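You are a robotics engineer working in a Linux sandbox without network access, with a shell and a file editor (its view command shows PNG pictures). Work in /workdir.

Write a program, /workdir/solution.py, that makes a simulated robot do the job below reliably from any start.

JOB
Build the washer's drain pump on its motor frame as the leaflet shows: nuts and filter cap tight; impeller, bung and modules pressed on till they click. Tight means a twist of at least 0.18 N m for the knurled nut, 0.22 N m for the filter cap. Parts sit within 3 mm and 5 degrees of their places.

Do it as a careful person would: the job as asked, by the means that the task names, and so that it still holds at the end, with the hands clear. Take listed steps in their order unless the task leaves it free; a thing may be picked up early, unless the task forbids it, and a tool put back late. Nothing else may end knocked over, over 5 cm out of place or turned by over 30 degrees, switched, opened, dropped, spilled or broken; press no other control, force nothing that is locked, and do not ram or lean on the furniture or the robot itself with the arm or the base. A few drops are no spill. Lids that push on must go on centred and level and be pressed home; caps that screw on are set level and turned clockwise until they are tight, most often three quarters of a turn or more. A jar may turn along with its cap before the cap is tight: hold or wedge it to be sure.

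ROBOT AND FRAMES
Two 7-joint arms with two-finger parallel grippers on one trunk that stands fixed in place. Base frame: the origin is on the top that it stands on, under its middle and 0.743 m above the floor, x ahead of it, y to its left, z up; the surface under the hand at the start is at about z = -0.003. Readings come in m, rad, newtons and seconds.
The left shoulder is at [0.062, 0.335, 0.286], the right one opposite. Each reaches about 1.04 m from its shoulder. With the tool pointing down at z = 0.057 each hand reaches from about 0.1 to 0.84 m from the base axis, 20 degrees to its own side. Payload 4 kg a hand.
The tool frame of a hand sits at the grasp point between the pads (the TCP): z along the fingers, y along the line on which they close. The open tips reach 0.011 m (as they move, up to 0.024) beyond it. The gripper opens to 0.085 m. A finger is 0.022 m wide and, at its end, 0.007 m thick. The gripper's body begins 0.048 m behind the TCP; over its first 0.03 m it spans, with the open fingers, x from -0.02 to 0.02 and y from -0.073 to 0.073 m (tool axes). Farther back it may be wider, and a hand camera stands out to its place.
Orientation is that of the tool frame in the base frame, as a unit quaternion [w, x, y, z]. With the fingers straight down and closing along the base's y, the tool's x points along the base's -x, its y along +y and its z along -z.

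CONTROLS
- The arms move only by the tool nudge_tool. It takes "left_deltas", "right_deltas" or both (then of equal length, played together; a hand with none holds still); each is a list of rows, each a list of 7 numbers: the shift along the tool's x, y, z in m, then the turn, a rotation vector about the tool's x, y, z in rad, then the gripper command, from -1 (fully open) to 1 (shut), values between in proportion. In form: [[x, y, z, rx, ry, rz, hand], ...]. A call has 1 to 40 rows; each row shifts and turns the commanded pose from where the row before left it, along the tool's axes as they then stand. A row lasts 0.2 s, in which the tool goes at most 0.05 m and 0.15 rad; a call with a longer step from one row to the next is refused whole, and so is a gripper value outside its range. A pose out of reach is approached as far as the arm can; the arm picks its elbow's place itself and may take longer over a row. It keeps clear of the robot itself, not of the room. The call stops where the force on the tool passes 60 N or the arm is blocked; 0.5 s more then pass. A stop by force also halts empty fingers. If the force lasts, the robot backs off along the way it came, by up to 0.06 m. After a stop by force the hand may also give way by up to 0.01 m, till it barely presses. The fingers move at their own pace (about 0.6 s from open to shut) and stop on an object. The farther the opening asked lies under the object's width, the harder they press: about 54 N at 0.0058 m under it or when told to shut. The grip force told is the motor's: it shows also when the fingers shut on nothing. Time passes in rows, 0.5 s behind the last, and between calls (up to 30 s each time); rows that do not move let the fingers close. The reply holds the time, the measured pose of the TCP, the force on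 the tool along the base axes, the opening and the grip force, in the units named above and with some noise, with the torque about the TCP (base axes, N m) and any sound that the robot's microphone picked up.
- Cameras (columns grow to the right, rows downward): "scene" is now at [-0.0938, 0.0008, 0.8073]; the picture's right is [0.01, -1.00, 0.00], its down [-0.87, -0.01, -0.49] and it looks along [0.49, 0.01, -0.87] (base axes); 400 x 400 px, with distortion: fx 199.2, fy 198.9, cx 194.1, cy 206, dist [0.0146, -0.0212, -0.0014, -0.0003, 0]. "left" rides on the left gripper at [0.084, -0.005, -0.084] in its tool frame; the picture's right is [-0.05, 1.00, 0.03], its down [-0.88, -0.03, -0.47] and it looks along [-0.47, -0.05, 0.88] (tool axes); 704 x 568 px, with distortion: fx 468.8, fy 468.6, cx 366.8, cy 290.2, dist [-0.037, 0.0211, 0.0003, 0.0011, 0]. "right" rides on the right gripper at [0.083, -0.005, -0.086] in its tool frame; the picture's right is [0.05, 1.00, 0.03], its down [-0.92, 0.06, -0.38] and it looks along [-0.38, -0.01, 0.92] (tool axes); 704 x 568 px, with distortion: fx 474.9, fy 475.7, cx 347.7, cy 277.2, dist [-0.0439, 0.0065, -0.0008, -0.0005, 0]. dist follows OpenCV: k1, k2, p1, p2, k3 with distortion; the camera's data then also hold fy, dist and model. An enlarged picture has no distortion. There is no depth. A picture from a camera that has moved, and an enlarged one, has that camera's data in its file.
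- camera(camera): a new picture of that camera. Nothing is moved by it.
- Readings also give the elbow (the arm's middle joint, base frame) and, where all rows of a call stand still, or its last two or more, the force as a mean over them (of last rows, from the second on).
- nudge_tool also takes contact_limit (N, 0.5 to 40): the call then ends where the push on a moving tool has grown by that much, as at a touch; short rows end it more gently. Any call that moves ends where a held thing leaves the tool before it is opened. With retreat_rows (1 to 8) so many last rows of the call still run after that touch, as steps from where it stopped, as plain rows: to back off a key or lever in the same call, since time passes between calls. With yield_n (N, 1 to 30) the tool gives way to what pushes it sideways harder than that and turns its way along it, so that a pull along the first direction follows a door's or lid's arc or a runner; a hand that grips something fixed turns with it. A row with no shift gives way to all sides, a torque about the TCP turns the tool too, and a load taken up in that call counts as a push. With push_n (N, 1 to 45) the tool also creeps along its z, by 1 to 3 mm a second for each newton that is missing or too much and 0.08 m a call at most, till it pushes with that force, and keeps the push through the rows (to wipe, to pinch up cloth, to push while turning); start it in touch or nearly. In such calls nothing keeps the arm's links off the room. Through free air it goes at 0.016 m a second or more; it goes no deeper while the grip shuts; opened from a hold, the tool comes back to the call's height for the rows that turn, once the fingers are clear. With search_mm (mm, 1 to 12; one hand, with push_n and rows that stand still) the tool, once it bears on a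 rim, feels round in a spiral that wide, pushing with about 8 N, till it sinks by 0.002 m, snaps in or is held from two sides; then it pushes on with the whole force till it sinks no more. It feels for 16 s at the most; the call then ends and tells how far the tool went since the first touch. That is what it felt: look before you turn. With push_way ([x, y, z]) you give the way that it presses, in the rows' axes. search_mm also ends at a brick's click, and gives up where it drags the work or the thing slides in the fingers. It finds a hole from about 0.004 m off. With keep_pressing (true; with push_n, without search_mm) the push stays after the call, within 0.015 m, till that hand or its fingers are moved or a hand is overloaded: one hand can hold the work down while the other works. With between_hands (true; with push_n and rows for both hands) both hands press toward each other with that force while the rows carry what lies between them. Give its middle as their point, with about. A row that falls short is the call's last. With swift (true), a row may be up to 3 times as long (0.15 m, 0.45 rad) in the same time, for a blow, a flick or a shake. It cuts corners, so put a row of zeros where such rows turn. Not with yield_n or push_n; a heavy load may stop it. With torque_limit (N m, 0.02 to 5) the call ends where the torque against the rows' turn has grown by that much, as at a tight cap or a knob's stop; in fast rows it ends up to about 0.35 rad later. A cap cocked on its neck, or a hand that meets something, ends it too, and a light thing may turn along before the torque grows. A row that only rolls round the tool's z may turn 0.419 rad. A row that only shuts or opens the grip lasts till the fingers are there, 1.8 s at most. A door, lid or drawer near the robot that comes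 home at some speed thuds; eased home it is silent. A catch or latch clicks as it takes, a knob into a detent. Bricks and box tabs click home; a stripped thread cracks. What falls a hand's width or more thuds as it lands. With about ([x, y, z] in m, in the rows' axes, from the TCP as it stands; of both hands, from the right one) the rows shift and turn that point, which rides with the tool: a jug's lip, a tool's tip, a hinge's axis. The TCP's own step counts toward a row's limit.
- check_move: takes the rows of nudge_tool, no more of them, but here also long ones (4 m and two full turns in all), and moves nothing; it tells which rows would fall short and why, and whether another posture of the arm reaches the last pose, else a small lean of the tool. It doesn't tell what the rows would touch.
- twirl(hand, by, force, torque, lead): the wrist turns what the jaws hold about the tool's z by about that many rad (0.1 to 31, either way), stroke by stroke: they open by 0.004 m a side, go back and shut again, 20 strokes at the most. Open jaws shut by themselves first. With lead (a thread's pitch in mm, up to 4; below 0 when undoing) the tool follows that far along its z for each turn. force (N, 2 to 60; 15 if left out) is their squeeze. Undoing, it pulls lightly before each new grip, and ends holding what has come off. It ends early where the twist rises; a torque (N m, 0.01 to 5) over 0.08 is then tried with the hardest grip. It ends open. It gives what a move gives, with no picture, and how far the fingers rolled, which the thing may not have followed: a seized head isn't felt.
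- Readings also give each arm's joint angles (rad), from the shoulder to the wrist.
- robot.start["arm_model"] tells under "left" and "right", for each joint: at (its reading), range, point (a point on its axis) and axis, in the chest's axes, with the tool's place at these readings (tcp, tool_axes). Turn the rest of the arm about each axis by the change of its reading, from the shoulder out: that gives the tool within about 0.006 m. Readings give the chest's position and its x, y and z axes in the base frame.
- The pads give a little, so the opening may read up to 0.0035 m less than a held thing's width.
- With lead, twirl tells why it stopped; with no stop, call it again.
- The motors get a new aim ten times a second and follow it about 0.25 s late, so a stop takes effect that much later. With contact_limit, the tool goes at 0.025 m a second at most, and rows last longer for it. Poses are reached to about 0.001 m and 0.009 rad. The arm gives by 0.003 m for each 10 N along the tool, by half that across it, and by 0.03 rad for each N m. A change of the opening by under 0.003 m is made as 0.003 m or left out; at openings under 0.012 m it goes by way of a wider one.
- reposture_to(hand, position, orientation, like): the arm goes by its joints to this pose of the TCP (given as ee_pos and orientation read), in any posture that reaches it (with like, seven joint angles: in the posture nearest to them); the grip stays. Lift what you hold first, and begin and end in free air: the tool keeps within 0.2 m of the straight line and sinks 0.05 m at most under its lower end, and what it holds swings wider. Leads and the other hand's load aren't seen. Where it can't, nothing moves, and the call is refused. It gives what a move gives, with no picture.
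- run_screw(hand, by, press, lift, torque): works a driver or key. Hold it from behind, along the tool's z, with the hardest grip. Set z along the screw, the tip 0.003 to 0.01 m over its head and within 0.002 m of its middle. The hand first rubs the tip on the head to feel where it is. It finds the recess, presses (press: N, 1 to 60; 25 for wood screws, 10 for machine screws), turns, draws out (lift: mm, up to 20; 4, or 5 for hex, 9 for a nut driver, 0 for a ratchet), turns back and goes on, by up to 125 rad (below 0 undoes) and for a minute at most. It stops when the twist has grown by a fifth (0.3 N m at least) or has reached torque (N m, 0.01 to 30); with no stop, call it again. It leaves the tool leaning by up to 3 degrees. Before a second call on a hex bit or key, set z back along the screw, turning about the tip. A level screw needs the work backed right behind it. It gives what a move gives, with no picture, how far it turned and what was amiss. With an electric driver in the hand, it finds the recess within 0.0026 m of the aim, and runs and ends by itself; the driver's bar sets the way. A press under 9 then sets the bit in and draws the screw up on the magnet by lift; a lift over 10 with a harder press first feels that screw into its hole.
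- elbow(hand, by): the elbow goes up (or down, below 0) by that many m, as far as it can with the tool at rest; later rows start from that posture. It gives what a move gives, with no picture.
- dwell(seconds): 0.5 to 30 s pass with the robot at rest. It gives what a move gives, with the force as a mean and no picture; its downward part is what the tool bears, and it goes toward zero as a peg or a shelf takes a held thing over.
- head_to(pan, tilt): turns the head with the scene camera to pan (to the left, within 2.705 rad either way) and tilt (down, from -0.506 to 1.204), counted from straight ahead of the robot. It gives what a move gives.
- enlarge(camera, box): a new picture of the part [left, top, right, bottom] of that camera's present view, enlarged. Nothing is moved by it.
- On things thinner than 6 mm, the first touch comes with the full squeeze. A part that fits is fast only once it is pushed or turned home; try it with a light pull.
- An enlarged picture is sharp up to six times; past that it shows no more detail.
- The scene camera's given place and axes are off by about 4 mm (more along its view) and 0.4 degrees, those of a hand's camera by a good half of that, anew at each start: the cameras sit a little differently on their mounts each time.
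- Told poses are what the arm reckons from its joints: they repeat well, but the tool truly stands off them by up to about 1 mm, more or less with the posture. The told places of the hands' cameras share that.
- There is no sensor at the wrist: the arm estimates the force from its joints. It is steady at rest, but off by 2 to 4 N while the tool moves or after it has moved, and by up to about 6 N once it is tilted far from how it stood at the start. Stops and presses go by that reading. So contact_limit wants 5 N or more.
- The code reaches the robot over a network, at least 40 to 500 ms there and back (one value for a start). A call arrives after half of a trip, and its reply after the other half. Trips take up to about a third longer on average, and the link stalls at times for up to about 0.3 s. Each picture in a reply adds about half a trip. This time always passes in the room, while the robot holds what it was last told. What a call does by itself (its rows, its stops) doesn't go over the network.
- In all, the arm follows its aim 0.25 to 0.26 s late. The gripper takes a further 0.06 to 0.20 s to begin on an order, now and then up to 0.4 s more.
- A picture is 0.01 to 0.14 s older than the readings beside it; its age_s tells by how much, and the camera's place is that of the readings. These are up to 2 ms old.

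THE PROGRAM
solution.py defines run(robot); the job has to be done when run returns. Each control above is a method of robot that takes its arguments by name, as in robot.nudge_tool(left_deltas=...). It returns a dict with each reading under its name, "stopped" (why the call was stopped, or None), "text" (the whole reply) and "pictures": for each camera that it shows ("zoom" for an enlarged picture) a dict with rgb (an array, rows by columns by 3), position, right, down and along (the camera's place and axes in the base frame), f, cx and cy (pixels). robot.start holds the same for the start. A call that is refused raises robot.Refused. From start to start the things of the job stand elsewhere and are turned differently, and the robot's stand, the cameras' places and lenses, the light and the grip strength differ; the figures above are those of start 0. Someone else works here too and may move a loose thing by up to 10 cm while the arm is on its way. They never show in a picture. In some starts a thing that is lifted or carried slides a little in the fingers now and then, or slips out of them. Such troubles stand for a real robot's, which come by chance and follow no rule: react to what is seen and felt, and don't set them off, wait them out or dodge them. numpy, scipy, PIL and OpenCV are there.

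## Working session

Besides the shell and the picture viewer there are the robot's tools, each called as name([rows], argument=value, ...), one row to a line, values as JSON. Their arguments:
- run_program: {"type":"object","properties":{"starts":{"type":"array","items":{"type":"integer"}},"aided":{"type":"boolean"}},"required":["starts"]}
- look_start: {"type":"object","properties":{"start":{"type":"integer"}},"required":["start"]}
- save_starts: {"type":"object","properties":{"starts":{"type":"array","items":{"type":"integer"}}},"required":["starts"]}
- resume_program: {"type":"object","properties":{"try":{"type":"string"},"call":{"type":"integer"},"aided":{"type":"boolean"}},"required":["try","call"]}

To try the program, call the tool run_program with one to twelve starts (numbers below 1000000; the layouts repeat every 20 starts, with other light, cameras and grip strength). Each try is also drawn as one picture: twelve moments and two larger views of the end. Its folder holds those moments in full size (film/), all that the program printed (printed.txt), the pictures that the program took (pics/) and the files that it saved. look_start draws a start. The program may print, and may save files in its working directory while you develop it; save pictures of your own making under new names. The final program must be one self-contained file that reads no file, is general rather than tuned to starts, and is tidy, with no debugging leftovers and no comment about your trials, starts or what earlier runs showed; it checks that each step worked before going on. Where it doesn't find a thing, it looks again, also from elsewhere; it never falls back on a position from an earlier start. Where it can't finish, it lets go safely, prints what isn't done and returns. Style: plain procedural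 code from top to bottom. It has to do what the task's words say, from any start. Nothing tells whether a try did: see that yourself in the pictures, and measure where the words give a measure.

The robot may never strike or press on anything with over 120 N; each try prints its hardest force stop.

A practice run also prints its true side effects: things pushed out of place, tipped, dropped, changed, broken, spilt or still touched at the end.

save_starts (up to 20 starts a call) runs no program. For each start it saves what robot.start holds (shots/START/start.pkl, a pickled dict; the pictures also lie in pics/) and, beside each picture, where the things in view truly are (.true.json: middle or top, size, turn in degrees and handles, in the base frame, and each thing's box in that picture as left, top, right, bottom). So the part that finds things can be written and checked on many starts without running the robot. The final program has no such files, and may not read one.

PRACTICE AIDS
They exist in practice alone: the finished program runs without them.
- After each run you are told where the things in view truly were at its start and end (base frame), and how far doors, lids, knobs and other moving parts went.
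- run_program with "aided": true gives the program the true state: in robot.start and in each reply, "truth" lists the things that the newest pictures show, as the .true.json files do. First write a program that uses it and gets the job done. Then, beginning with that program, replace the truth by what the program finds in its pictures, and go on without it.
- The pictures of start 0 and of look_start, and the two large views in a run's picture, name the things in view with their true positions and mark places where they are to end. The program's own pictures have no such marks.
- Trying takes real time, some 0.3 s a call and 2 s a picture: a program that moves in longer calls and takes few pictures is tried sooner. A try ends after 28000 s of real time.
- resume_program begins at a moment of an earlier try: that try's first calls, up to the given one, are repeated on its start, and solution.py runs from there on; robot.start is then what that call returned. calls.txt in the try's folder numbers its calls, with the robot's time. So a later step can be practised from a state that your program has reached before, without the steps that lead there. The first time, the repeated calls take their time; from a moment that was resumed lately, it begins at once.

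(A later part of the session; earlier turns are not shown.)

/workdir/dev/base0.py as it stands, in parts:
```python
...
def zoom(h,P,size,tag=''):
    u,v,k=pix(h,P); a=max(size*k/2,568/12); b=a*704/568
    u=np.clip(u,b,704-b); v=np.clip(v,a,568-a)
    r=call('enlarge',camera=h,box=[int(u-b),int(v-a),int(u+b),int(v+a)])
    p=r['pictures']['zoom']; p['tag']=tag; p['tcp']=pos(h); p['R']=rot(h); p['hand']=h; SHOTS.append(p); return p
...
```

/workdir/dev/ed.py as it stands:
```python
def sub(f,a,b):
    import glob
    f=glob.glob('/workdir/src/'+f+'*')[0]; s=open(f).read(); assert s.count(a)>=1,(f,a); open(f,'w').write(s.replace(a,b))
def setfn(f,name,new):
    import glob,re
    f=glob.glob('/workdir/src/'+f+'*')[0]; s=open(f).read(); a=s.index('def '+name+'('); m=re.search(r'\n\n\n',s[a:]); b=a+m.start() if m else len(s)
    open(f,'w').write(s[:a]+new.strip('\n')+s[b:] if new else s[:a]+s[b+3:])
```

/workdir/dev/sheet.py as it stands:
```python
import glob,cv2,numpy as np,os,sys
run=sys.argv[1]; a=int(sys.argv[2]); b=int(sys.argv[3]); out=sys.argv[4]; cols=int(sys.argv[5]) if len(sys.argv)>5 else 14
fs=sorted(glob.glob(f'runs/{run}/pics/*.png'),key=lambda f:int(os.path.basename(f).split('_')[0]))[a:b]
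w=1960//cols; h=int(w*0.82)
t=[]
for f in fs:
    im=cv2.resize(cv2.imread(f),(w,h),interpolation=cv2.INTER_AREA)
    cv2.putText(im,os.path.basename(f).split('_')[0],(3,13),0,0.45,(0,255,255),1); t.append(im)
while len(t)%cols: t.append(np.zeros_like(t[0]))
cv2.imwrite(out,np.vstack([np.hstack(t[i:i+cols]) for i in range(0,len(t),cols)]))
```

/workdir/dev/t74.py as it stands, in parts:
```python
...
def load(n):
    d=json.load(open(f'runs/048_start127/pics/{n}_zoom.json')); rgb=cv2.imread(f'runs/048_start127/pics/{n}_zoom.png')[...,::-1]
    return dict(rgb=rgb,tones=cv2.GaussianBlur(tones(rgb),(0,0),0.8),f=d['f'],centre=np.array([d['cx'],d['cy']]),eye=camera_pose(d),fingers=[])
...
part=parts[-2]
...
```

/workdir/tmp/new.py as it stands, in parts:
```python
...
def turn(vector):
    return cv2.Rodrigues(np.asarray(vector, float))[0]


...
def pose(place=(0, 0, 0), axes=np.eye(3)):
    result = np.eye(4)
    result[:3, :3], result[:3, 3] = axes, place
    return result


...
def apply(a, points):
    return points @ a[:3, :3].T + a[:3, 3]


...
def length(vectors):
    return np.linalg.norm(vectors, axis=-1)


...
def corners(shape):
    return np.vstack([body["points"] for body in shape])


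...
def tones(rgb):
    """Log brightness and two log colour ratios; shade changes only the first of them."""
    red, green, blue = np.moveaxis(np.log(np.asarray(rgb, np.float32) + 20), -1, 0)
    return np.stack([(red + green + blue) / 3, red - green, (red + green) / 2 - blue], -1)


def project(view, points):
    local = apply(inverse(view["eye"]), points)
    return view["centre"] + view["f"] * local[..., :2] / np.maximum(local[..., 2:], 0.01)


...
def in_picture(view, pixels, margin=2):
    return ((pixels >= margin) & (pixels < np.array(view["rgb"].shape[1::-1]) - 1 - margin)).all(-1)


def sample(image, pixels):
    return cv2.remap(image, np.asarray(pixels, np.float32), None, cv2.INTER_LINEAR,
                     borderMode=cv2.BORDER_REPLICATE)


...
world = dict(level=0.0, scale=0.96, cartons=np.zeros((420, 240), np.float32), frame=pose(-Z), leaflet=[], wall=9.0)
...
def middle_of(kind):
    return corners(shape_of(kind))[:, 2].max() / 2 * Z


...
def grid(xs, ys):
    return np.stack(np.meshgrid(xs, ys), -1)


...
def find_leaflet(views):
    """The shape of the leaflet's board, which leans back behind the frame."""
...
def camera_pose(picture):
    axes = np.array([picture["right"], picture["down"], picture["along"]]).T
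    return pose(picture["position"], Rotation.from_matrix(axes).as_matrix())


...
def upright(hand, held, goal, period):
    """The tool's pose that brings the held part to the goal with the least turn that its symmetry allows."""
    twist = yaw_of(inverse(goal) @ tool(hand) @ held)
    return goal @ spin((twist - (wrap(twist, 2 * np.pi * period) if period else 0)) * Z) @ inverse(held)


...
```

```bash
cd /workdir && python3 - <<'E'
exec(open('dev/ed.py').read())
setfn('70','times_tried','''
def times_tried(part, rest):
    """How often the part has been left at this rest's spot before, and as far from upright."""
    return sum(length(apply(rest - earlier, middle_of(part["kind"]))) < 0.02 and abs(rest[2, 2] - earlier[2, 2]) < 0.5
               for earlier in part["rests"])
''')
E
./final tmp/new.py; python3 dev/t74.py tmp/new.py | tail -7; ./final; diff tmp/final_048.py solution.py; awk 'length>120' solution.py | wc -l; python3 -m pyflakes solution.py 2>/dev/null
python3 - <<'E'
import glob,cv2,numpy as np,os,json,sys
exec(open('/workdir/solution.py').read())
out=[]
for s,(x,y,a) in {121:(0.504,0.007,-88),124:(0.472,0.088,-96),128:(0.493,-0.086,-84),133:(0.487,0.152,-88)}.items():
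    fs=sorted(glob.glob(f'/workdir/runs/048_start{s}/pics/*zoom.png'),key=lambda f:int(os.path.basename(f).split('_')[0]))[:22]
    vs=[]
    for f in fs:
        d=json.load(open(f[:-3]+'json')); rgb=cv2.imread(f)[...,::-1]
        vs.append(dict(rgb=rgb,tones=cv2.GaussianBlur(tones(rgb),(0,0),0.8),f=d['f'],centre=np.array([d['cx'],d['cy']]),eye=camera_pose(d),fingers=[]))
    world.update(level=-0.005,frame=pose((x,y,-0.005),turn(np.radians(a)*Z)))
    P=corners(find_leaflet(vs[:12]))[:4]
    g=grid(np.linspace(0,1,900),np.linspace(0,1,640))
    pts=P[1]+g[...,:1]*(P[0]-P[1])+g[...,1:]*(P[2]-P[1])
    v=vs[1] if in_picture(vs[1],project(vs[1],pts)).mean()>in_picture(vs[7],project(vs[7],pts)).mean() else vs[7]
    v=max(vs,key=lambda v:in_picture(v,project(v,pts)).mean()*cv2.contourArea(np.float32(np.clip(project(v,P),0,700)))**.5)
    out.append(sample(np.ascontiguousarray(v['rgb'][...,::-1]),project(v,pts)))
cv2.imwrite('/workdir/tmp/a.png',np.vstack([np.hstack(out[:2]),np.hstack(out[2:])]))
E
```

```text
(1109, 1112, 1115) flat 0.75 best 0.85 bottom -0.01 [ 0. -1.  0.] 0.26 False [0. 0. 1.]
0 0.0 right True [ 0.309 -0.051  0.002] [-0.71 -0.71  0.  ]
1 0.01 left True [0.255 0.017 0.002] [-0.71  0.71  0.  ]
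2 0.0 left True [0.331 0.083 0.002] [-0.71  0.71  0.  ]
3 0.01 right True [ 0.309 -0.051  0.002] [-0.71 -0.71  0.  ]
4 0.01 left True [0.255 0.017 0.002] [-0.71  0.71  0.  ]
5 0.0 left True [0.331 0.083 0.002] [-0.71  0.71  0.  ]
661c661,664
<                 found.append((where, agreement(clear, kind, where, MM, covers) - 0.05 + 0.02 * where[2, 2]))
---
>                 score = agreement(clear, kind, where, MM, covers) - 0.05 + 0.02 * where[2, 2]
>                 # Heights are not seen finely enough to tell a pose from one this near that is flat on the bench.
>                 flats = [flat for flat in guesses if length(apply(flat - where, corners(shape))).max() < 0.0045]
>                 found.append((flats[0] if flats else where, score))
1456a1460,1465
> def times_tried(part, rest):
>     """How often the part has been left at this rest's spot before, and as far from upright."""
>     return sum(length(apply(rest - earlier, middle_of(part["kind"]))) < 0.02 and abs(rest[2, 2] - earlier[2, 2]) < 0.5
>                for earlier in part["rests"])
> 
> 
1468,1469c1477,1478
<     firsts = {}
<     for rest, goal, toll in routes:
---
>     routes, firsts = [(rest, goal, toll + 0.5 * times_tried(part, rest)) for rest, goal, toll in routes], {}
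>     for rest, goal, toll in sorted(routes, key=lambda route: round(route[2], 3)):
1498c1507
<     """What is kept of a part: its pose if known, else where to look first; moves and places that have led nowhere;
---
>     """What is kept of a part: its pose if known, else where to look first; the moves, places and rests already tried;
1500c1509,1510
<     return dict(kind=kind, pose=None, last=0.4 * X, barred=[], doubted=[], least=0.58, examined=False, fitted=False)
---
>     return dict(kind=kind, pose=None, last=0.4 * X, barred=[], doubted=[], rests=[],
>                 least=0.58, examined=False, fitted=False)
1982a1993
>         part["rests"].append(step["goal"])
0
```

View /workdir/tmp/a.png

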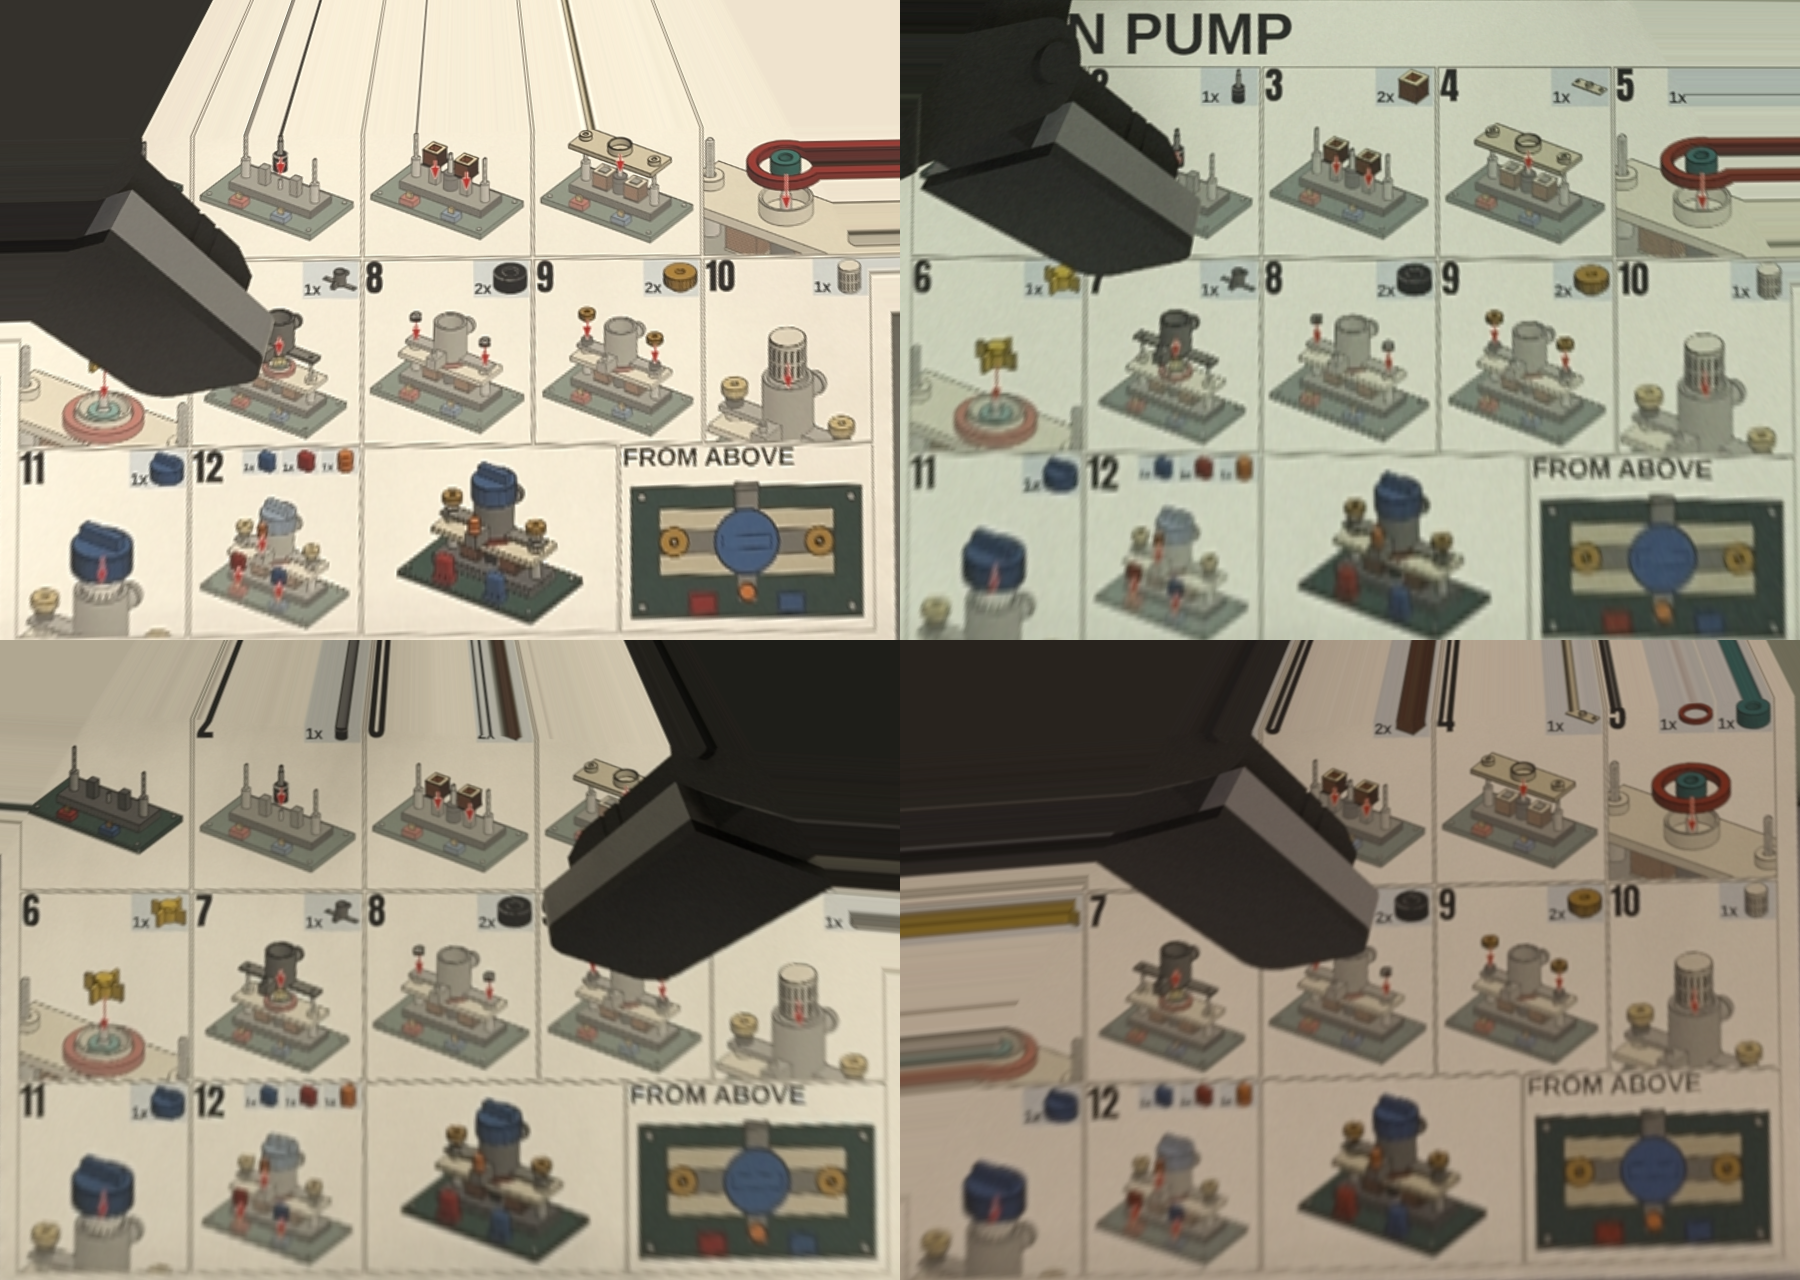

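run_program(starts=[134,135,136,137,139,140,141,143,145,147,149,158])

```text
start 134: the program ran to its end; ended at 1944 s after 834 calls; force stops 0; side effects: none; picture: runs/050_start134/film.png
truly, at the start (base frame, m): magnet rotor middle [0.222, 0.161, 0.025], turned -130.0 degrees; copper coil middle [0.293, 0.123, 0.008], turned -132.0 degrees; copper coil middle [0.628, 0.346, 0.008], turned 91.0 degrees; bearing plate middle [0.42, 0.216, 0.011], turned 89.0 degrees; shaft seal middle [0.357, 0.03, -0.001], turned -12.0 degrees; housing gasket middle [0.31, 0.465, -0.002]; pump housing middle [0.462, -0.125, 0.024], turned -167.0 degrees; rubber buffer middle [0.463, 0.392, -0.001], turned -26.0 degrees; rubber buffer middle [0.423, -0.334, -0.001], turned 4.0 degrees; lint filter middle [0.26, -0.309, 0.016], turned -78.0 degrees; impeller middle [0.412, -0.252, 0.001], turned 166.0 degrees; knurled nut middle [0.581, -0.219, 0.001], turned 156.0 degrees; knurled nut middle [0.187, -0.177, 0.001], turned -176.0 degrees; filter cap middle [0.506, -0.277, 0.014], turned -177.0 degrees; drain bung middle [0.556, 0.069, 0.003], turned 23.0 degrees; cut-out module middle [0.309, -0.043, 0.001], turned -109.0 degrees
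truly, at the end (base frame, m): copper coil middle [0.482, 0.048, 0.031], turned -94.0 degrees; copper coil middle [0.486, 0.104, 0.031], turned -4.0 degrees; bearing plate middle [0.483, 0.077, 0.058], turned 86.0 degrees; shaft seal middle [0.483, 0.076, 0.061], turned 26.0 degrees; housing gasket middle [0.481, 0.076, 0.059]; pump housing middle [0.484, 0.076, 0.093], turned -94.0 degrees; rubber buffer middle [0.489, 0.14, 0.073], turned -78.0 degrees; knurled nut middle [0.488, 0.139, 0.085], turned 6.0 degrees; filter cap middle [0.484, 0.076, 0.131], turned 111.0 degrees; drain bung middle [0.441, 0.079, 0.091], turned 37.0 degrees; cut-out module middle [0.434, 0.118, 0.026], turned 86.0 degrees; capacitor module middle [0.428, 0.042, 0.027], turned 86.0 degrees; drain hose pack middle [0.4, 0.574, 0.024], turned -139.0 degrees; drive belt pack middle [0.325, -0.459, 0.024], turned 85.0 degrees
All parts are fitted.

start 135: the program ran to its end; ended at 1751 s after 737 calls; force stops 0; side effects: none; picture: runs/050_start135/film.png
truly, at the start (base frame, m): magnet rotor middle [0.254, -0.36, 0.03], turned 141.0 degrees; copper coil middle [0.475, 0.053, 0.012], turned -38.0 degrees; copper coil middle [0.555, 0.149, 0.012], turned -3.0 degrees; bearing plate middle [0.329, -0.046, 0.014], turned 51.0 degrees; shaft seal middle [0.601, -0.387, 0.004], turned -89.0 degrees; housing gasket middle [0.192, 0.067, 0.002]; pump housing middle [0.486, -0.324, 0.029], turned -98.0 degrees; rubber buffer middle [0.356, -0.171, 0.003], turned 94.0 degrees; lint filter middle [0.547, -0.093, 0.021], turned -91.0 degrees; impeller middle [0.549, 0.282, 0.006], turned 18.0 degrees; knurled nut middle [0.384, -0.244, 0.006], turned 89.0 degrees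; knurled nut middle [0.328, 0.192, 0.006], turned -176.0 degrees; filter cap middle [0.481, -0.473, 0.019], turned 23.0 degrees; drain bung middle [0.616, -0.473, 0.007], turned 16.0 degrees; cut-out module middle [0.534, -0.205, 0.006], turned -168.0 degrees; capacitor module middle [0.365, -0.445, 0.006], turned 174.0 degrees
truly, at the end (base frame, m): copper coil middle [0.462, -0.116, 0.036], turned 0.0 degrees; copper coil middle [0.461, -0.057, 0.036], turned -90.0 degrees; bearing plate middle [0.462, -0.087, 0.064], turned 90.0 degrees; housing gasket middle [0.461, -0.086, 0.065]; pump housing middle [0.461, -0.087, 0.1], turned -90.0 degrees; rubber buffer middle [0.461, -0.022, 0.08], turned 101.0 degrees; lint filter middle [0.462, -0.088, 0.12], turned 149.0 degrees; impeller middle [0.462, -0.086, 0.082], turned 0.0 degrees; knurled nut middle [0.461, -0.022, 0.091], turned 178.0 degrees; knurled nut middle [0.462, -0.151, 0.091], turned -132.0 degrees; filter cap middle [0.461, -0.087, 0.139], turned -98.0 degrees; drain bung middle [0.417, -0.088, 0.098], turned 120.0 degrees; cut-out module middle [0.407, -0.048, 0.031], turned 90.0 degrees; capacitor module middle [0.408, -0.126, 0.031], turned 91.0 degrees; drive belt pack middle [0.299, -0.627, 0.027], turned -92.0 degrees; drain hose pack middle [0.34, 0.392, 0.027], turned -81.0 degrees
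All parts are fitted.

start 136: the program ran to its end; ended at 2002 s after 792 calls; force stops 0; side effects: none; picture: runs/050_start136/film.png
truly, at the start (base frame, m): magnet rotor middle [0.314, 0.534, 0.024], turned -131.0 degrees; copper coil middle [0.106, 0.009, 0.007], turned 49.0 degrees; copper coil middle [0.274, 0.5, 0.007], turned -130.0 degrees; bearing plate middle [0.584, 0.428, 0.003], turned 120.0 degrees; shaft seal middle [0.381, -0.167, -0.002], turned -98.0 degrees; housing gasket middle [0.341, 0.372, -0.004]; pump housing middle [0.455, -0.04, 0.023], turned -80.0 degrees; rubber buffer middle [0.461, 0.551, -0.003], turned 92.0 degrees; rubber buffer middle [0.284, 0.255, -0.003], turned -120.0 degrees; lint filter middle [0.475, -0.223, 0.015], turned -92.0 degrees; impeller middle [0.339, 0.251, 0.0], turned 152.0 degrees; knurled nut middle [0.271, 0.083, 0.0], turned 112.0 degrees; knurled nut middle [0.407, -0.294, 0.0], turned -100.0 degrees; filter cap middle [0.318, 0.158, 0.013], turned -102.0 degrees; drain bung middle [0.293, -0.125, 0.002], turned 42.0 degrees; cut-out module middle [0.246, 0.181, 0.0], turned -112.0 degrees
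truly, at the end (base frame, m): magnet rotor middle [0.44, 0.148, 0.047], turned 157.0 degrees; copper coil middle [0.442, 0.178, 0.03], turned -5.0 degrees; copper coil middle [0.438, 0.12, 0.03], turned 85.0 degrees; bearing plate middle [0.44, 0.148, 0.057], turned 84.0 degrees; housing gasket middle [0.44, 0.147, 0.058]; pump housing middle [0.441, 0.149, 0.093], turned -96.0 degrees; rubber buffer middle [0.434, 0.085, 0.073], turned 88.0 degrees; rubber buffer middle [0.445, 0.211, 0.073], turned -141.0 degrees; impeller middle [0.44, 0.148, 0.075], turned 175.0 degrees; knurled nut middle [0.446, 0.212, 0.084], turned 109.0 degrees; knurled nut middle [0.434, 0.085, 0.084], turned 110.0 degrees; filter cap middle [0.441, 0.149, 0.131], turned 111.0 degrees; drain bung middle [0.397, 0.153, 0.091], turned 166.0 degrees; cut-out module middle [0.391, 0.192, 0.025], turned 85.0 degrees; capacitor module middle [0.383, 0.115, 0.025], turned 85.0 degrees; drive belt pack middle [0.258, -0.351, 0.093], turned -135.0 degrees
All parts are fitted.

start 137: the program ran to its end; ended at 1965 s after 741 calls; force stops 0; side effects: none; picture: runs/050_start137/film.png
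truly, at the start (base frame, m): magnet rotor middle [0.302, 0.157, 0.026], turned -80.0 degrees; copper coil middle [0.367, -0.005, 0.009], turned 103.0 degrees; copper coil middle [0.461, -0.267, 0.009], turned -124.0 degrees; bearing plate middle [0.368, 0.275, 0.006], turned 165.0 degrees; shaft seal middle [0.287, -0.271, 0.001], turned -32.0 degrees; housing gasket middle [0.227, 0.547, -0.001]; pump housing middle [0.531, -0.11, 0.025], turned -132.0 degrees; rubber buffer middle [0.574, 0.017, 0.0], turned 160.0 degrees; rubber buffer middle [0.369, 0.044, 0.0], turned 81.0 degrees; lint filter middle [0.325, -0.12, 0.017], turned -3.0 degrees; impeller middle [0.308, 0.111, 0.002], turned -61.0 degrees; knurled nut middle [0.302, -0.051, 0.003], turned 92.0 degrees; knurled nut middle [0.52, 0.252, 0.003], turned -126.0 degrees; filter cap middle [0.267, 0.367, 0.016], turned 128.0 degrees; drain bung middle [0.517, 0.02, 0.004], turned 54.0 degrees; cut-out module middle [0.37, -0.209, 0.003], turned 160.0 degrees
truly, at the end (base frame, m): magnet rotor middle [0.489, 0.131, 0.048], turned -45.0 degrees; copper coil middle [0.49, 0.159, 0.031], turned 89.0 degrees; bearing plate middle [0.49, 0.131, 0.058], turned 89.0 degrees; housing gasket middle [0.489, 0.13, 0.059]; pump housing middle [0.49, 0.131, 0.092], turned -91.0 degrees; rubber buffer middle [0.491, 0.193, 0.073], turned 163.0 degrees; rubber buffer middle [0.489, 0.07, 0.073], turned 65.0 degrees; impeller middle [0.489, 0.131, 0.075], turned -1.0 degrees; knurled nut middle [0.49, 0.193, 0.084], turned 105.0 degrees; knurled nut middle [0.489, 0.069, 0.084], turned 102.0 degrees; filter cap middle [0.49, 0.131, 0.129], turned 46.0 degrees; drain bung middle [0.448, 0.132, 0.091], turned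 -36.0 degrees; cut-out module middle [0.439, 0.169, 0.027], turned 89.0 degrees; capacitor module middle [0.438, 0.094, 0.027], turned 89.0 degrees; drain hose pack middle [0.363, 0.635, 0.025], turned -126.0 degrees; drive belt pack middle [0.365, -0.413, 0.025], turned -92.0 degrees
All parts are fitted.

start 139: the program ran to its end; ended at 2241 s after 963 calls; force stops 0; side effects: none; picture: runs/050_start139/film.png
truly, at the start (base frame, m): magnet rotor middle [0.362, -0.061, 0.024], turned 70.0 degrees; copper coil middle [0.519, 0.18, 0.007], turned 139.0 degrees; copper coil middle [0.238, -0.325, 0.007], turned 94.0 degrees; bearing plate middle [0.334, 0.196, 0.003], turned 75.0 degrees; housing gasket middle [0.301, 0.055, -0.003]; pump housing middle [0.5, -0.234, 0.023], turned 102.0 degrees; rubber buffer middle [0.515, -0.348, -0.002], turned -148.0 degrees; lint filter middle [0.201, -0.052, 0.015], turned -62.0 degrees; knurled nut middle [0.335, -0.124, 0.001], turned -48.0 degrees; knurled nut middle [0.566, -0.082, 0.001], turned -75.0 degrees; filter cap middle [0.452, 0.335, 0.013], turned -165.0 degrees; drain bung middle [0.43, 0.121, 0.002], turned -110.0 degrees; cut-out module middle [0.289, -0.08, 0.001], turned 92.0 degrees; capacitor module middle [0.345, -0.346, 0.001], turned -72.0 degrees; leaflet middle [0.71, 0.046, 0.116], turned -97.0 degrees; ribbed rest middle [0.568, 0.289, 0.0], turned -79.0 degrees
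truly, at the end (base frame, m): magnet rotor middle [0.479, 0.01, 0.046], turned 118.0 degrees; copper coil middle [0.482, 0.038, 0.029], turned 85.0 degrees; bearing plate middle [0.479, 0.01, 0.056], turned 85.0 degrees; housing gasket middle [0.479, 0.009, 0.057]; pump housing middle [0.48, 0.011, 0.091], turned -95.0 degrees; knurled nut middle [0.484, 0.072, 0.083], turned -47.0 degrees; knurled nut middle [0.474, -0.052, 0.083], turned 8.0 degrees; filter cap middle [0.48, 0.011, 0.128], turned 170.0 degrees; drain bung middle [0.438, 0.015, 0.089], turned -21.0 degrees; cut-out module middle [0.431, 0.052, 0.025], turned 85.0 degrees; capacitor module middle [0.424, -0.023, 0.025], turned 85.0 degrees; drive belt pack middle [0.311, -0.5, 0.025], turned -99.0 degrees; drain hose pack middle [0.423, 0.525, 0.025], turned -129.0 degrees
All parts are fitted.

start 140: the program ran to its end; ended at 1502 s after 725 calls; force stops 0; side effects: none; picture: runs/050_start140/film.png
truly, at the start (base frame, m): magnet rotor middle [0.548, 0.143, 0.029], turned -99.0 degrees; copper coil middle [0.515, -0.181, 0.011], turned 139.0 degrees; copper coil middle [0.634, -0.453, 0.011], turned 159.0 degrees; bearing plate middle [0.255, 0.31, 0.008], turned -103.0 degrees; shaft seal middle [0.437, -0.479, 0.003], turned -131.0 degrees; housing gasket middle [0.351, 0.165, 0.001]; pump housing middle [0.342, -0.029, 0.028], turned -139.0 degrees; rubber buffer middle [0.442, 0.163, 0.002], turned 29.0 degrees; rubber buffer middle [0.296, -0.331, 0.002], turned -78.0 degrees; lint filter middle [0.35, -0.299, 0.019], turned 68.0 degrees; impeller middle [0.353, -0.165, 0.004], turned 74.0 degrees; knurled nut middle [0.204, 0.179, 0.005], turned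 -17.0 degrees; knurled nut middle [0.548, -0.154, 0.005], turned 23.0 degrees; filter cap middle [0.433, -0.202, 0.018], turned -67.0 degrees; drain bung middle [0.376, 0.076, 0.006], turned 44.0 degrees; cut-out module middle [0.434, -0.27, 0.005], turned -12.0 degrees
truly, at the end (base frame, m): magnet rotor middle [0.484, -0.044, 0.052], turned -144.0 degrees; copper coil middle [0.484, -0.014, 0.035], turned -179.0 degrees; copper coil middle [0.484, -0.073, 0.035], turned -179.0 degrees; bearing plate middle [0.485, -0.043, 0.063], turned -89.0 degrees; housing gasket middle [0.486, -0.042, 0.064]; pump housing middle [0.485, -0.043, 0.099], turned -89.0 degrees; rubber buffer middle [0.484, 0.022, 0.079], turned 46.0 degrees; impeller middle [0.484, -0.044, 0.081], turned 1.0 degrees; knurled nut middle [0.484, 0.022, 0.09], turned 167.0 degrees; knurled nut middle [0.485, -0.108, 0.09], turned -36.0 degrees; filter cap middle [0.485, -0.043, 0.138], turned 4.0 degrees; drain bung middle [0.441, -0.043, 0.097], turned -134.0 degrees; cut-out module middle [0.43, -0.005, 0.03], turned 91.0 degrees; capacitor module middle [0.431, -0.083, 0.03], turned 91.0 degrees; drive belt pack middle [0.372, -0.59, 0.026], turned -90.0 degrees; drain hose pack middle [0.357, 0.5, 0.026], turned -87.0 degrees
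All parts are fitted.

start 141: the program ran to its end; ended at 1675 s after 742 calls; force stops 0; side effects: none; picture: runs/050_start141/film.png
truly, at the start (base frame, m): magnet rotor middle [0.215, -0.096, 0.022], turned -88.0 degrees; copper coil middle [0.717, -0.303, 0.005], turned 85.0 degrees; copper coil middle [0.409, 0.209, 0.005], turned 84.0 degrees; bearing plate middle [0.426, 0.344, 0.014], turned -88.0 degrees; housing gasket middle [0.268, 0.35, -0.005]; pump housing middle [0.553, -0.228, 0.021], turned -91.0 degrees; rubber buffer middle [0.339, -0.111, -0.004], turned -176.0 degrees; rubber buffer middle [0.386, 0.038, -0.004], turned -23.0 degrees; lint filter middle [0.457, -0.358, 0.013], turned 115.0 degrees; impeller middle [0.483, 0.159, -0.001], turned 136.0 degrees; knurled nut middle [0.473, -0.294, -0.001], turned -116.0 degrees; knurled nut middle [0.239, -0.174, -0.001], turned -133.0 degrees; filter cap middle [0.37, -0.032, 0.012], turned 61.0 degrees; cut-out module middle [0.244, 0.167, -0.001], turned -96.0 degrees; capacitor module middle [0.321, -0.382, -0.001], turned -172.0 degrees; ribbed rest middle [0.427, 0.305, -0.002], turned -77.0 degrees
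truly, at the end (base frame, m): copper coil middle [0.503, 0.035, 0.028], turned -178.0 degrees; copper coil middle [0.506, -0.022, 0.028], turned 93.0 degrees; bearing plate middle [0.505, 0.006, 0.055], turned -88.0 degrees; housing gasket middle [0.503, 0.007, 0.055]; pump housing middle [0.505, 0.006, 0.089], turned -88.0 degrees; rubber buffer middle [0.503, 0.068, 0.07], turned -147.0 degrees; rubber buffer middle [0.506, -0.056, 0.07], turned -39.0 degrees; impeller middle [0.504, 0.007, 0.072], turned -178.0 degrees; knurled nut middle [0.507, -0.055, 0.081], turned -108.0 degrees; knurled nut middle [0.502, 0.069, 0.081], turned -102.0 degrees; filter cap middle [0.505, 0.006, 0.126], turned 133.0 degrees; drain bung middle [0.463, 0.004, 0.087], turned 147.0 degrees; cut-out module middle [0.451, 0.042, 0.023], turned 93.0 degrees; capacitor module middle [0.454, -0.033, 0.024], turned 93.0 degrees; drain hose pack middle [0.34, 0.536, 0.022], turned -89.0 degrees; drive belt pack middle [0.385, -0.549, 0.022], turned -91.0 degrees
All parts are fitted.

start 143: the program ran to its end; ended at 1841 s after 864 calls; force stops 0; side effects: none; picture: runs/050_start143/film.png
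truly, at the start (base frame, m): magnet rotor middle [0.343, 0.491, 0.025], turned 40.0 degrees; copper coil middle [0.234, 0.131, 0.009], turned 176.0 degrees; copper coil middle [0.318, 0.33, 0.009], turned 52.0 degrees; bearing plate middle [0.266, 0.232, 0.005], turned 174.0 degrees; shaft seal middle [0.344, -0.245, 0.001], turned -55.0 degrees; housing gasket middle [0.345, 0.546, -0.001]; pump housing middle [0.421, -0.089, 0.024], turned -99.0 degrees; rubber buffer middle [0.292, 0.158, 0.0], turned 173.0 degrees; rubber buffer middle [0.525, 0.168, 0.0], turned 169.0 degrees; lint filter middle [0.514, 0.319, 0.017], turned 80.0 degrees; impeller middle [0.36, 0.407, 0.002], turned -133.0 degrees; knurled nut middle [0.554, 0.409, 0.003], turned -16.0 degrees; knurled nut middle [0.215, -0.162, 0.003], turned -1.0 degrees; filter cap middle [0.479, -0.217, 0.015], turned 33.0 degrees; drain bung middle [0.325, 0.049, 0.004], turned -137.0 degrees; cut-out module middle [0.484, 0.056, 0.003], turned 164.0 degrees
truly, at the end (base frame, m): magnet rotor middle [0.434, 0.173, 0.048], turned -81.0 degrees; copper coil middle [0.432, 0.145, 0.031], turned 177.0 degrees; copper coil middle [0.436, 0.201, 0.031], turned 87.0 degrees; bearing plate middle [0.434, 0.173, 0.057], turned 87.0 degrees; housing gasket middle [0.432, 0.173, 0.058]; pump housing middle [0.434, 0.174, 0.091], turned -93.0 degrees; rubber buffer middle [0.431, 0.113, 0.072], turned 168.0 degrees; rubber buffer middle [0.438, 0.235, 0.072], turned 106.0 degrees; lint filter middle [0.435, 0.173, 0.11], turned 67.0 degrees; impeller middle [0.434, 0.173, 0.075], turned 177.0 degrees; knurled nut middle [0.43, 0.112, 0.083], turned 107.0 degrees; filter cap middle [0.435, 0.174, 0.128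], turned 35.0 degrees; drain bung middle [0.393, 0.176, 0.09], turned -50.0 degrees; cut-out module middle [0.385, 0.213, 0.026], turned 86.0 degrees; capacitor module middle [0.381, 0.139, 0.027], turned 87.0 degrees; drain hose pack middle [0.311, 0.689, 0.027], turned -52.0 degrees
All parts are fitted.

start 145: the program ran to its end; ended at 1868 s after 775 calls; force stops 0; side effects: none; picture: runs/050_start145/film.png
truly, at the start (base frame, m): magnet rotor middle [0.304, -0.404, 0.024], turned -23.0 degrees; copper coil middle [0.336, -0.073, 0.006], turned -33.0 degrees; bearing plate middle [0.591, 0.231, 0.011], turned -17.0 degrees; housing gasket middle [0.135, -0.06, -0.004]; pump housing middle [0.443, -0.368, 0.023], turned -90.0 degrees; rubber buffer middle [0.277, 0.06, -0.003], turned -124.0 degrees; lint filter middle [0.441, 0.037, 0.015], turned 160.0 degrees; impeller middle [0.515, 0.07, 0.0], turned 121.0 degrees; filter cap middle [0.32, -0.162, 0.013], turned -124.0 degrees; drain bung middle [0.538, -0.099, 0.002], turned 2.0 degrees; cut-out module middle [0.236, -0.1, 0.0], turned -20.0 degrees; capacitor module middle [0.585, -0.42, 0.0], turned -148.0 degrees; ribbed rest middle [0.48, 0.239, -0.001], turned -154.0 degrees; leaflet middle [0.682, -0.129, 0.121], turned -97.0 degrees; inlet valve pack middle [0.576, -0.66, 0.073], turned -158.0 degrees; drive belt pack middle [0.34, -0.634, 0.024], turned -86.0 degrees
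truly, at the end (base frame, m): copper coil middle [0.464, -0.137, 0.03], turned -93.0 degrees; copper coil middle [0.468, -0.079, 0.03], turned 87.0 degrees; bearing plate middle [0.466, -0.109, 0.057], turned -93.0 degrees; housing gasket middle [0.466, -0.106, 0.058]; pump housing middle [0.466, -0.108, 0.092], turned -93.0 degrees; rubber buffer middle [0.462, -0.171, 0.072], turned -128.0 degrees; lint filter middle [0.467, -0.109, 0.112], turned 154.0 degrees; impeller middle [0.466, -0.109, 0.075], turned 87.0 degrees; knurled nut middle [0.469, -0.045, 0.084], turned 12.0 degrees; filter cap middle [0.467, -0.108, 0.13], turned 7.0 degrees; drain bung middle [0.423, -0.106, 0.09], turned 167.0 degrees; drive belt pack middle [0.34, -0.634, 0.024], turned -86.0 degrees; drain hose pack middle [0.356, 0.43, 0.024], turned -107.0 degrees; inlet valve pack middle [0.576, -0.66, 0.073], turned -158.0 degrees; wall bracket pack middle [0.398, 0.852, 0.024], turned -94.0 degrees
All parts are fitted.

start 147: the program ran to its end; ended at 2373 s after 1093 calls; force stops 0; side effects: none; picture: runs/050_start147/film.png
truly, at the start (base frame, m): magnet rotor middle [0.321, 0.195, 0.025], turned 8.0 degrees; copper coil middle [0.506, 0.121, 0.008], turned -60.0 degrees; copper coil middle [0.429, -0.369, 0.008], turned -100.0 degrees; bearing plate middle [0.362, 0.352, 0.005], turned 26.0 degrees; shaft seal middle [0.654, 0.31, 0.001], turned -82.0 degrees; housing gasket middle [0.149, 0.238, -0.001]; pump housing middle [0.485, -0.252, 0.024], turned -77.0 degrees; rubber buffer middle [0.391, -0.263, 0.0], turned 103.0 degrees; rubber buffer middle [0.663, -0.322, 0.0], turned -100.0 degrees; lint filter middle [0.197, 0.162, 0.016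], turned 88.0 degrees; impeller middle [0.473, 0.148, 0.002], turned -12.0 degrees; knurled nut middle [0.298, -0.236, 0.002], turned 97.0 degrees; knurled nut middle [0.234, -0.326, 0.002], turned 77.0 degrees; filter cap middle [0.549, -0.411, 0.015], turned -93.0 degrees; drain bung middle [0.327, -0.344, 0.004], turned -28.0 degrees; cut-out module middle [0.573, -0.082, 0.002], turned -58.0 degrees
truly, at the end (base frame, m): magnet rotor middle [0.493, -0.015, 0.048], turned 38.0 degrees; copper coil middle [0.489, 0.013, 0.031], turned -83.0 degrees; copper coil middle [0.496, -0.043, 0.031], turned 6.0 degrees; bearing plate middle [0.493, -0.015, 0.057], turned 97.0 degrees; shaft seal middle [0.493, -0.015, 0.06], turned -150.0 degrees; housing gasket middle [0.493, -0.016, 0.058]; pump housing middle [0.493, -0.015, 0.091], turned -83.0 degrees; impeller middle [0.493, -0.015, 0.075], turned -83.0 degrees; knurled nut middle [0.5, -0.076, 0.083], turned 33.0 degrees; knurled nut middle [0.486, 0.046, 0.083], turned 23.0 degrees; filter cap middle [0.494, -0.015, 0.128], turned 122.0 degrees; drain bung middle [0.452, -0.02, 0.09], turned 161.0 degrees; cut-out module middle [0.438, 0.016, 0.027], turned 96.0 degrees; capacitor module middle [0.446, -0.058, 0.026], turned -84.0 degrees; drive belt pack middle [0.428, -0.56, 0.101], turned -65.0 degrees; drain hose pack middle [0.316, 0.495, 0.025], turned -69.0 degrees
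All parts are fitted.

start 149: the program ran to its end; ended at 1972 s after 860 calls; force stops 0; side effects: none; picture: runs/050_start149/film.png
truly, at the start (base frame, m): magnet rotor middle [0.243, 0.104, 0.02], turned 21.0 degrees; copper coil middle [0.356, -0.103, 0.004], turned -34.0 degrees; copper coil middle [0.246, -0.319, 0.004], turned -78.0 degrees; bearing plate middle [0.471, 0.427, 0.009], turned -18.0 degrees; shaft seal middle [0.321, -0.026, -0.004], turned -102.0 degrees; housing gasket middle [0.35, 0.287, -0.006]; pump housing middle [0.563, -0.27, 0.019], turned 152.0 degrees; rubber buffer middle [0.346, 0.086, -0.005], turned 2.0 degrees; rubber buffer middle [0.346, 0.043, -0.005], turned 17.0 degrees; lint filter middle [0.514, 0.259, 0.012], turned 171.0 degrees; impeller middle [0.386, 0.042, -0.003], turned -142.0 degrees; knurled nut middle [0.387, 0.192, -0.002], turned 66.0 degrees; knurled nut middle [0.429, 0.335, -0.002], turned 99.0 degrees; filter cap middle [0.273, 0.32, 0.01], turned 125.0 degrees; drain bung middle [0.257, -0.064, -0.001], turned 43.0 degrees; cut-out module middle [0.45, -0.053, -0.002], turned -102.0 degrees
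truly, at the end (base frame, m): bearing plate middle [0.473, 0.058, 0.053], turned 85.0 degrees; housing gasket middle [0.474, 0.059, 0.053]; pump housing middle [0.474, 0.058, 0.087], turned -95.0 degrees; rubber buffer middle [0.468, -0.004, 0.067], turned 10.0 degrees; rubber buffer middle [0.478, 0.119, 0.067], turned 22.0 degrees; lint filter middle [0.474, 0.057, 0.106], turned 147.0 degrees; impeller middle [0.473, 0.058, 0.07], turned -95.0 degrees; knurled nut middle [0.468, -0.004, 0.079], turned -15.0 degrees; knurled nut middle [0.479, 0.119, 0.079], turned 18.0 degrees; filter cap middle [0.474, 0.058, 0.123], turned 54.0 degrees; drain bung middle [0.432, 0.062, 0.085], turned 73.0 degrees; cut-out module middle [0.425, 0.099, 0.021], turned 85.0 degrees; drain hose pack middle [0.373, 0.599, 0.022], turned -84.0 degrees; drive belt pack middle [0.269, -0.452, 0.022], turned -103.0 degrees
All parts are fitted.

start 158: the program ran to its end; ended at 1698 s after 759 calls; force stops 0; side effects: none; picture: runs/050_start158/film.png
truly, at the start (base frame, m): magnet rotor middle [0.289, 0.182, 0.025], turned 138.0 degrees; copper coil middle [0.582, -0.059, 0.008], turned -172.0 degrees; copper coil middle [0.18, -0.122, 0.008], turned -178.0 degrees; bearing plate middle [0.304, 0.266, 0.005], turned -5.0 degrees; housing gasket middle [0.478, 0.308, -0.001]; pump housing middle [0.45, -0.089, 0.024], turned -88.0 degrees; rubber buffer middle [0.424, -0.276, -0.001], turned -132.0 degrees; rubber buffer middle [0.356, 0.036, -0.001], turned -128.0 degrees; lint filter middle [0.321, 0.337, 0.016], turned -129.0 degrees; impeller middle [0.527, 0.447, 0.002], turned 123.0 degrees; knurled nut middle [0.542, 0.177, 0.002], turned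 112.0 degrees; knurled nut middle [0.337, -0.085, 0.002], turned 98.0 degrees; filter cap middle [0.619, -0.165, 0.015], turned 153.0 degrees; drain bung middle [0.626, 0.471, 0.004], turned -88.0 degrees; cut-out module middle [0.265, 0.006, 0.002], turned 177.0 degrees; capacitor module middle [0.256, 0.345, 0.002], turned 165.0 degrees
truly, at the end (base frame, m): 
All parts are fitted.
```

```bash
cd /workdir && cp solution.py tmp/final_050.py && cp -r src tmp/src_050; for s in 134 135 136 137 139 140 141 143 145 147 149 158; do python3 dev/sheet.py 050_start$s 22 400 tmp/s$s.png 19; done
```

```text
(no output)
```

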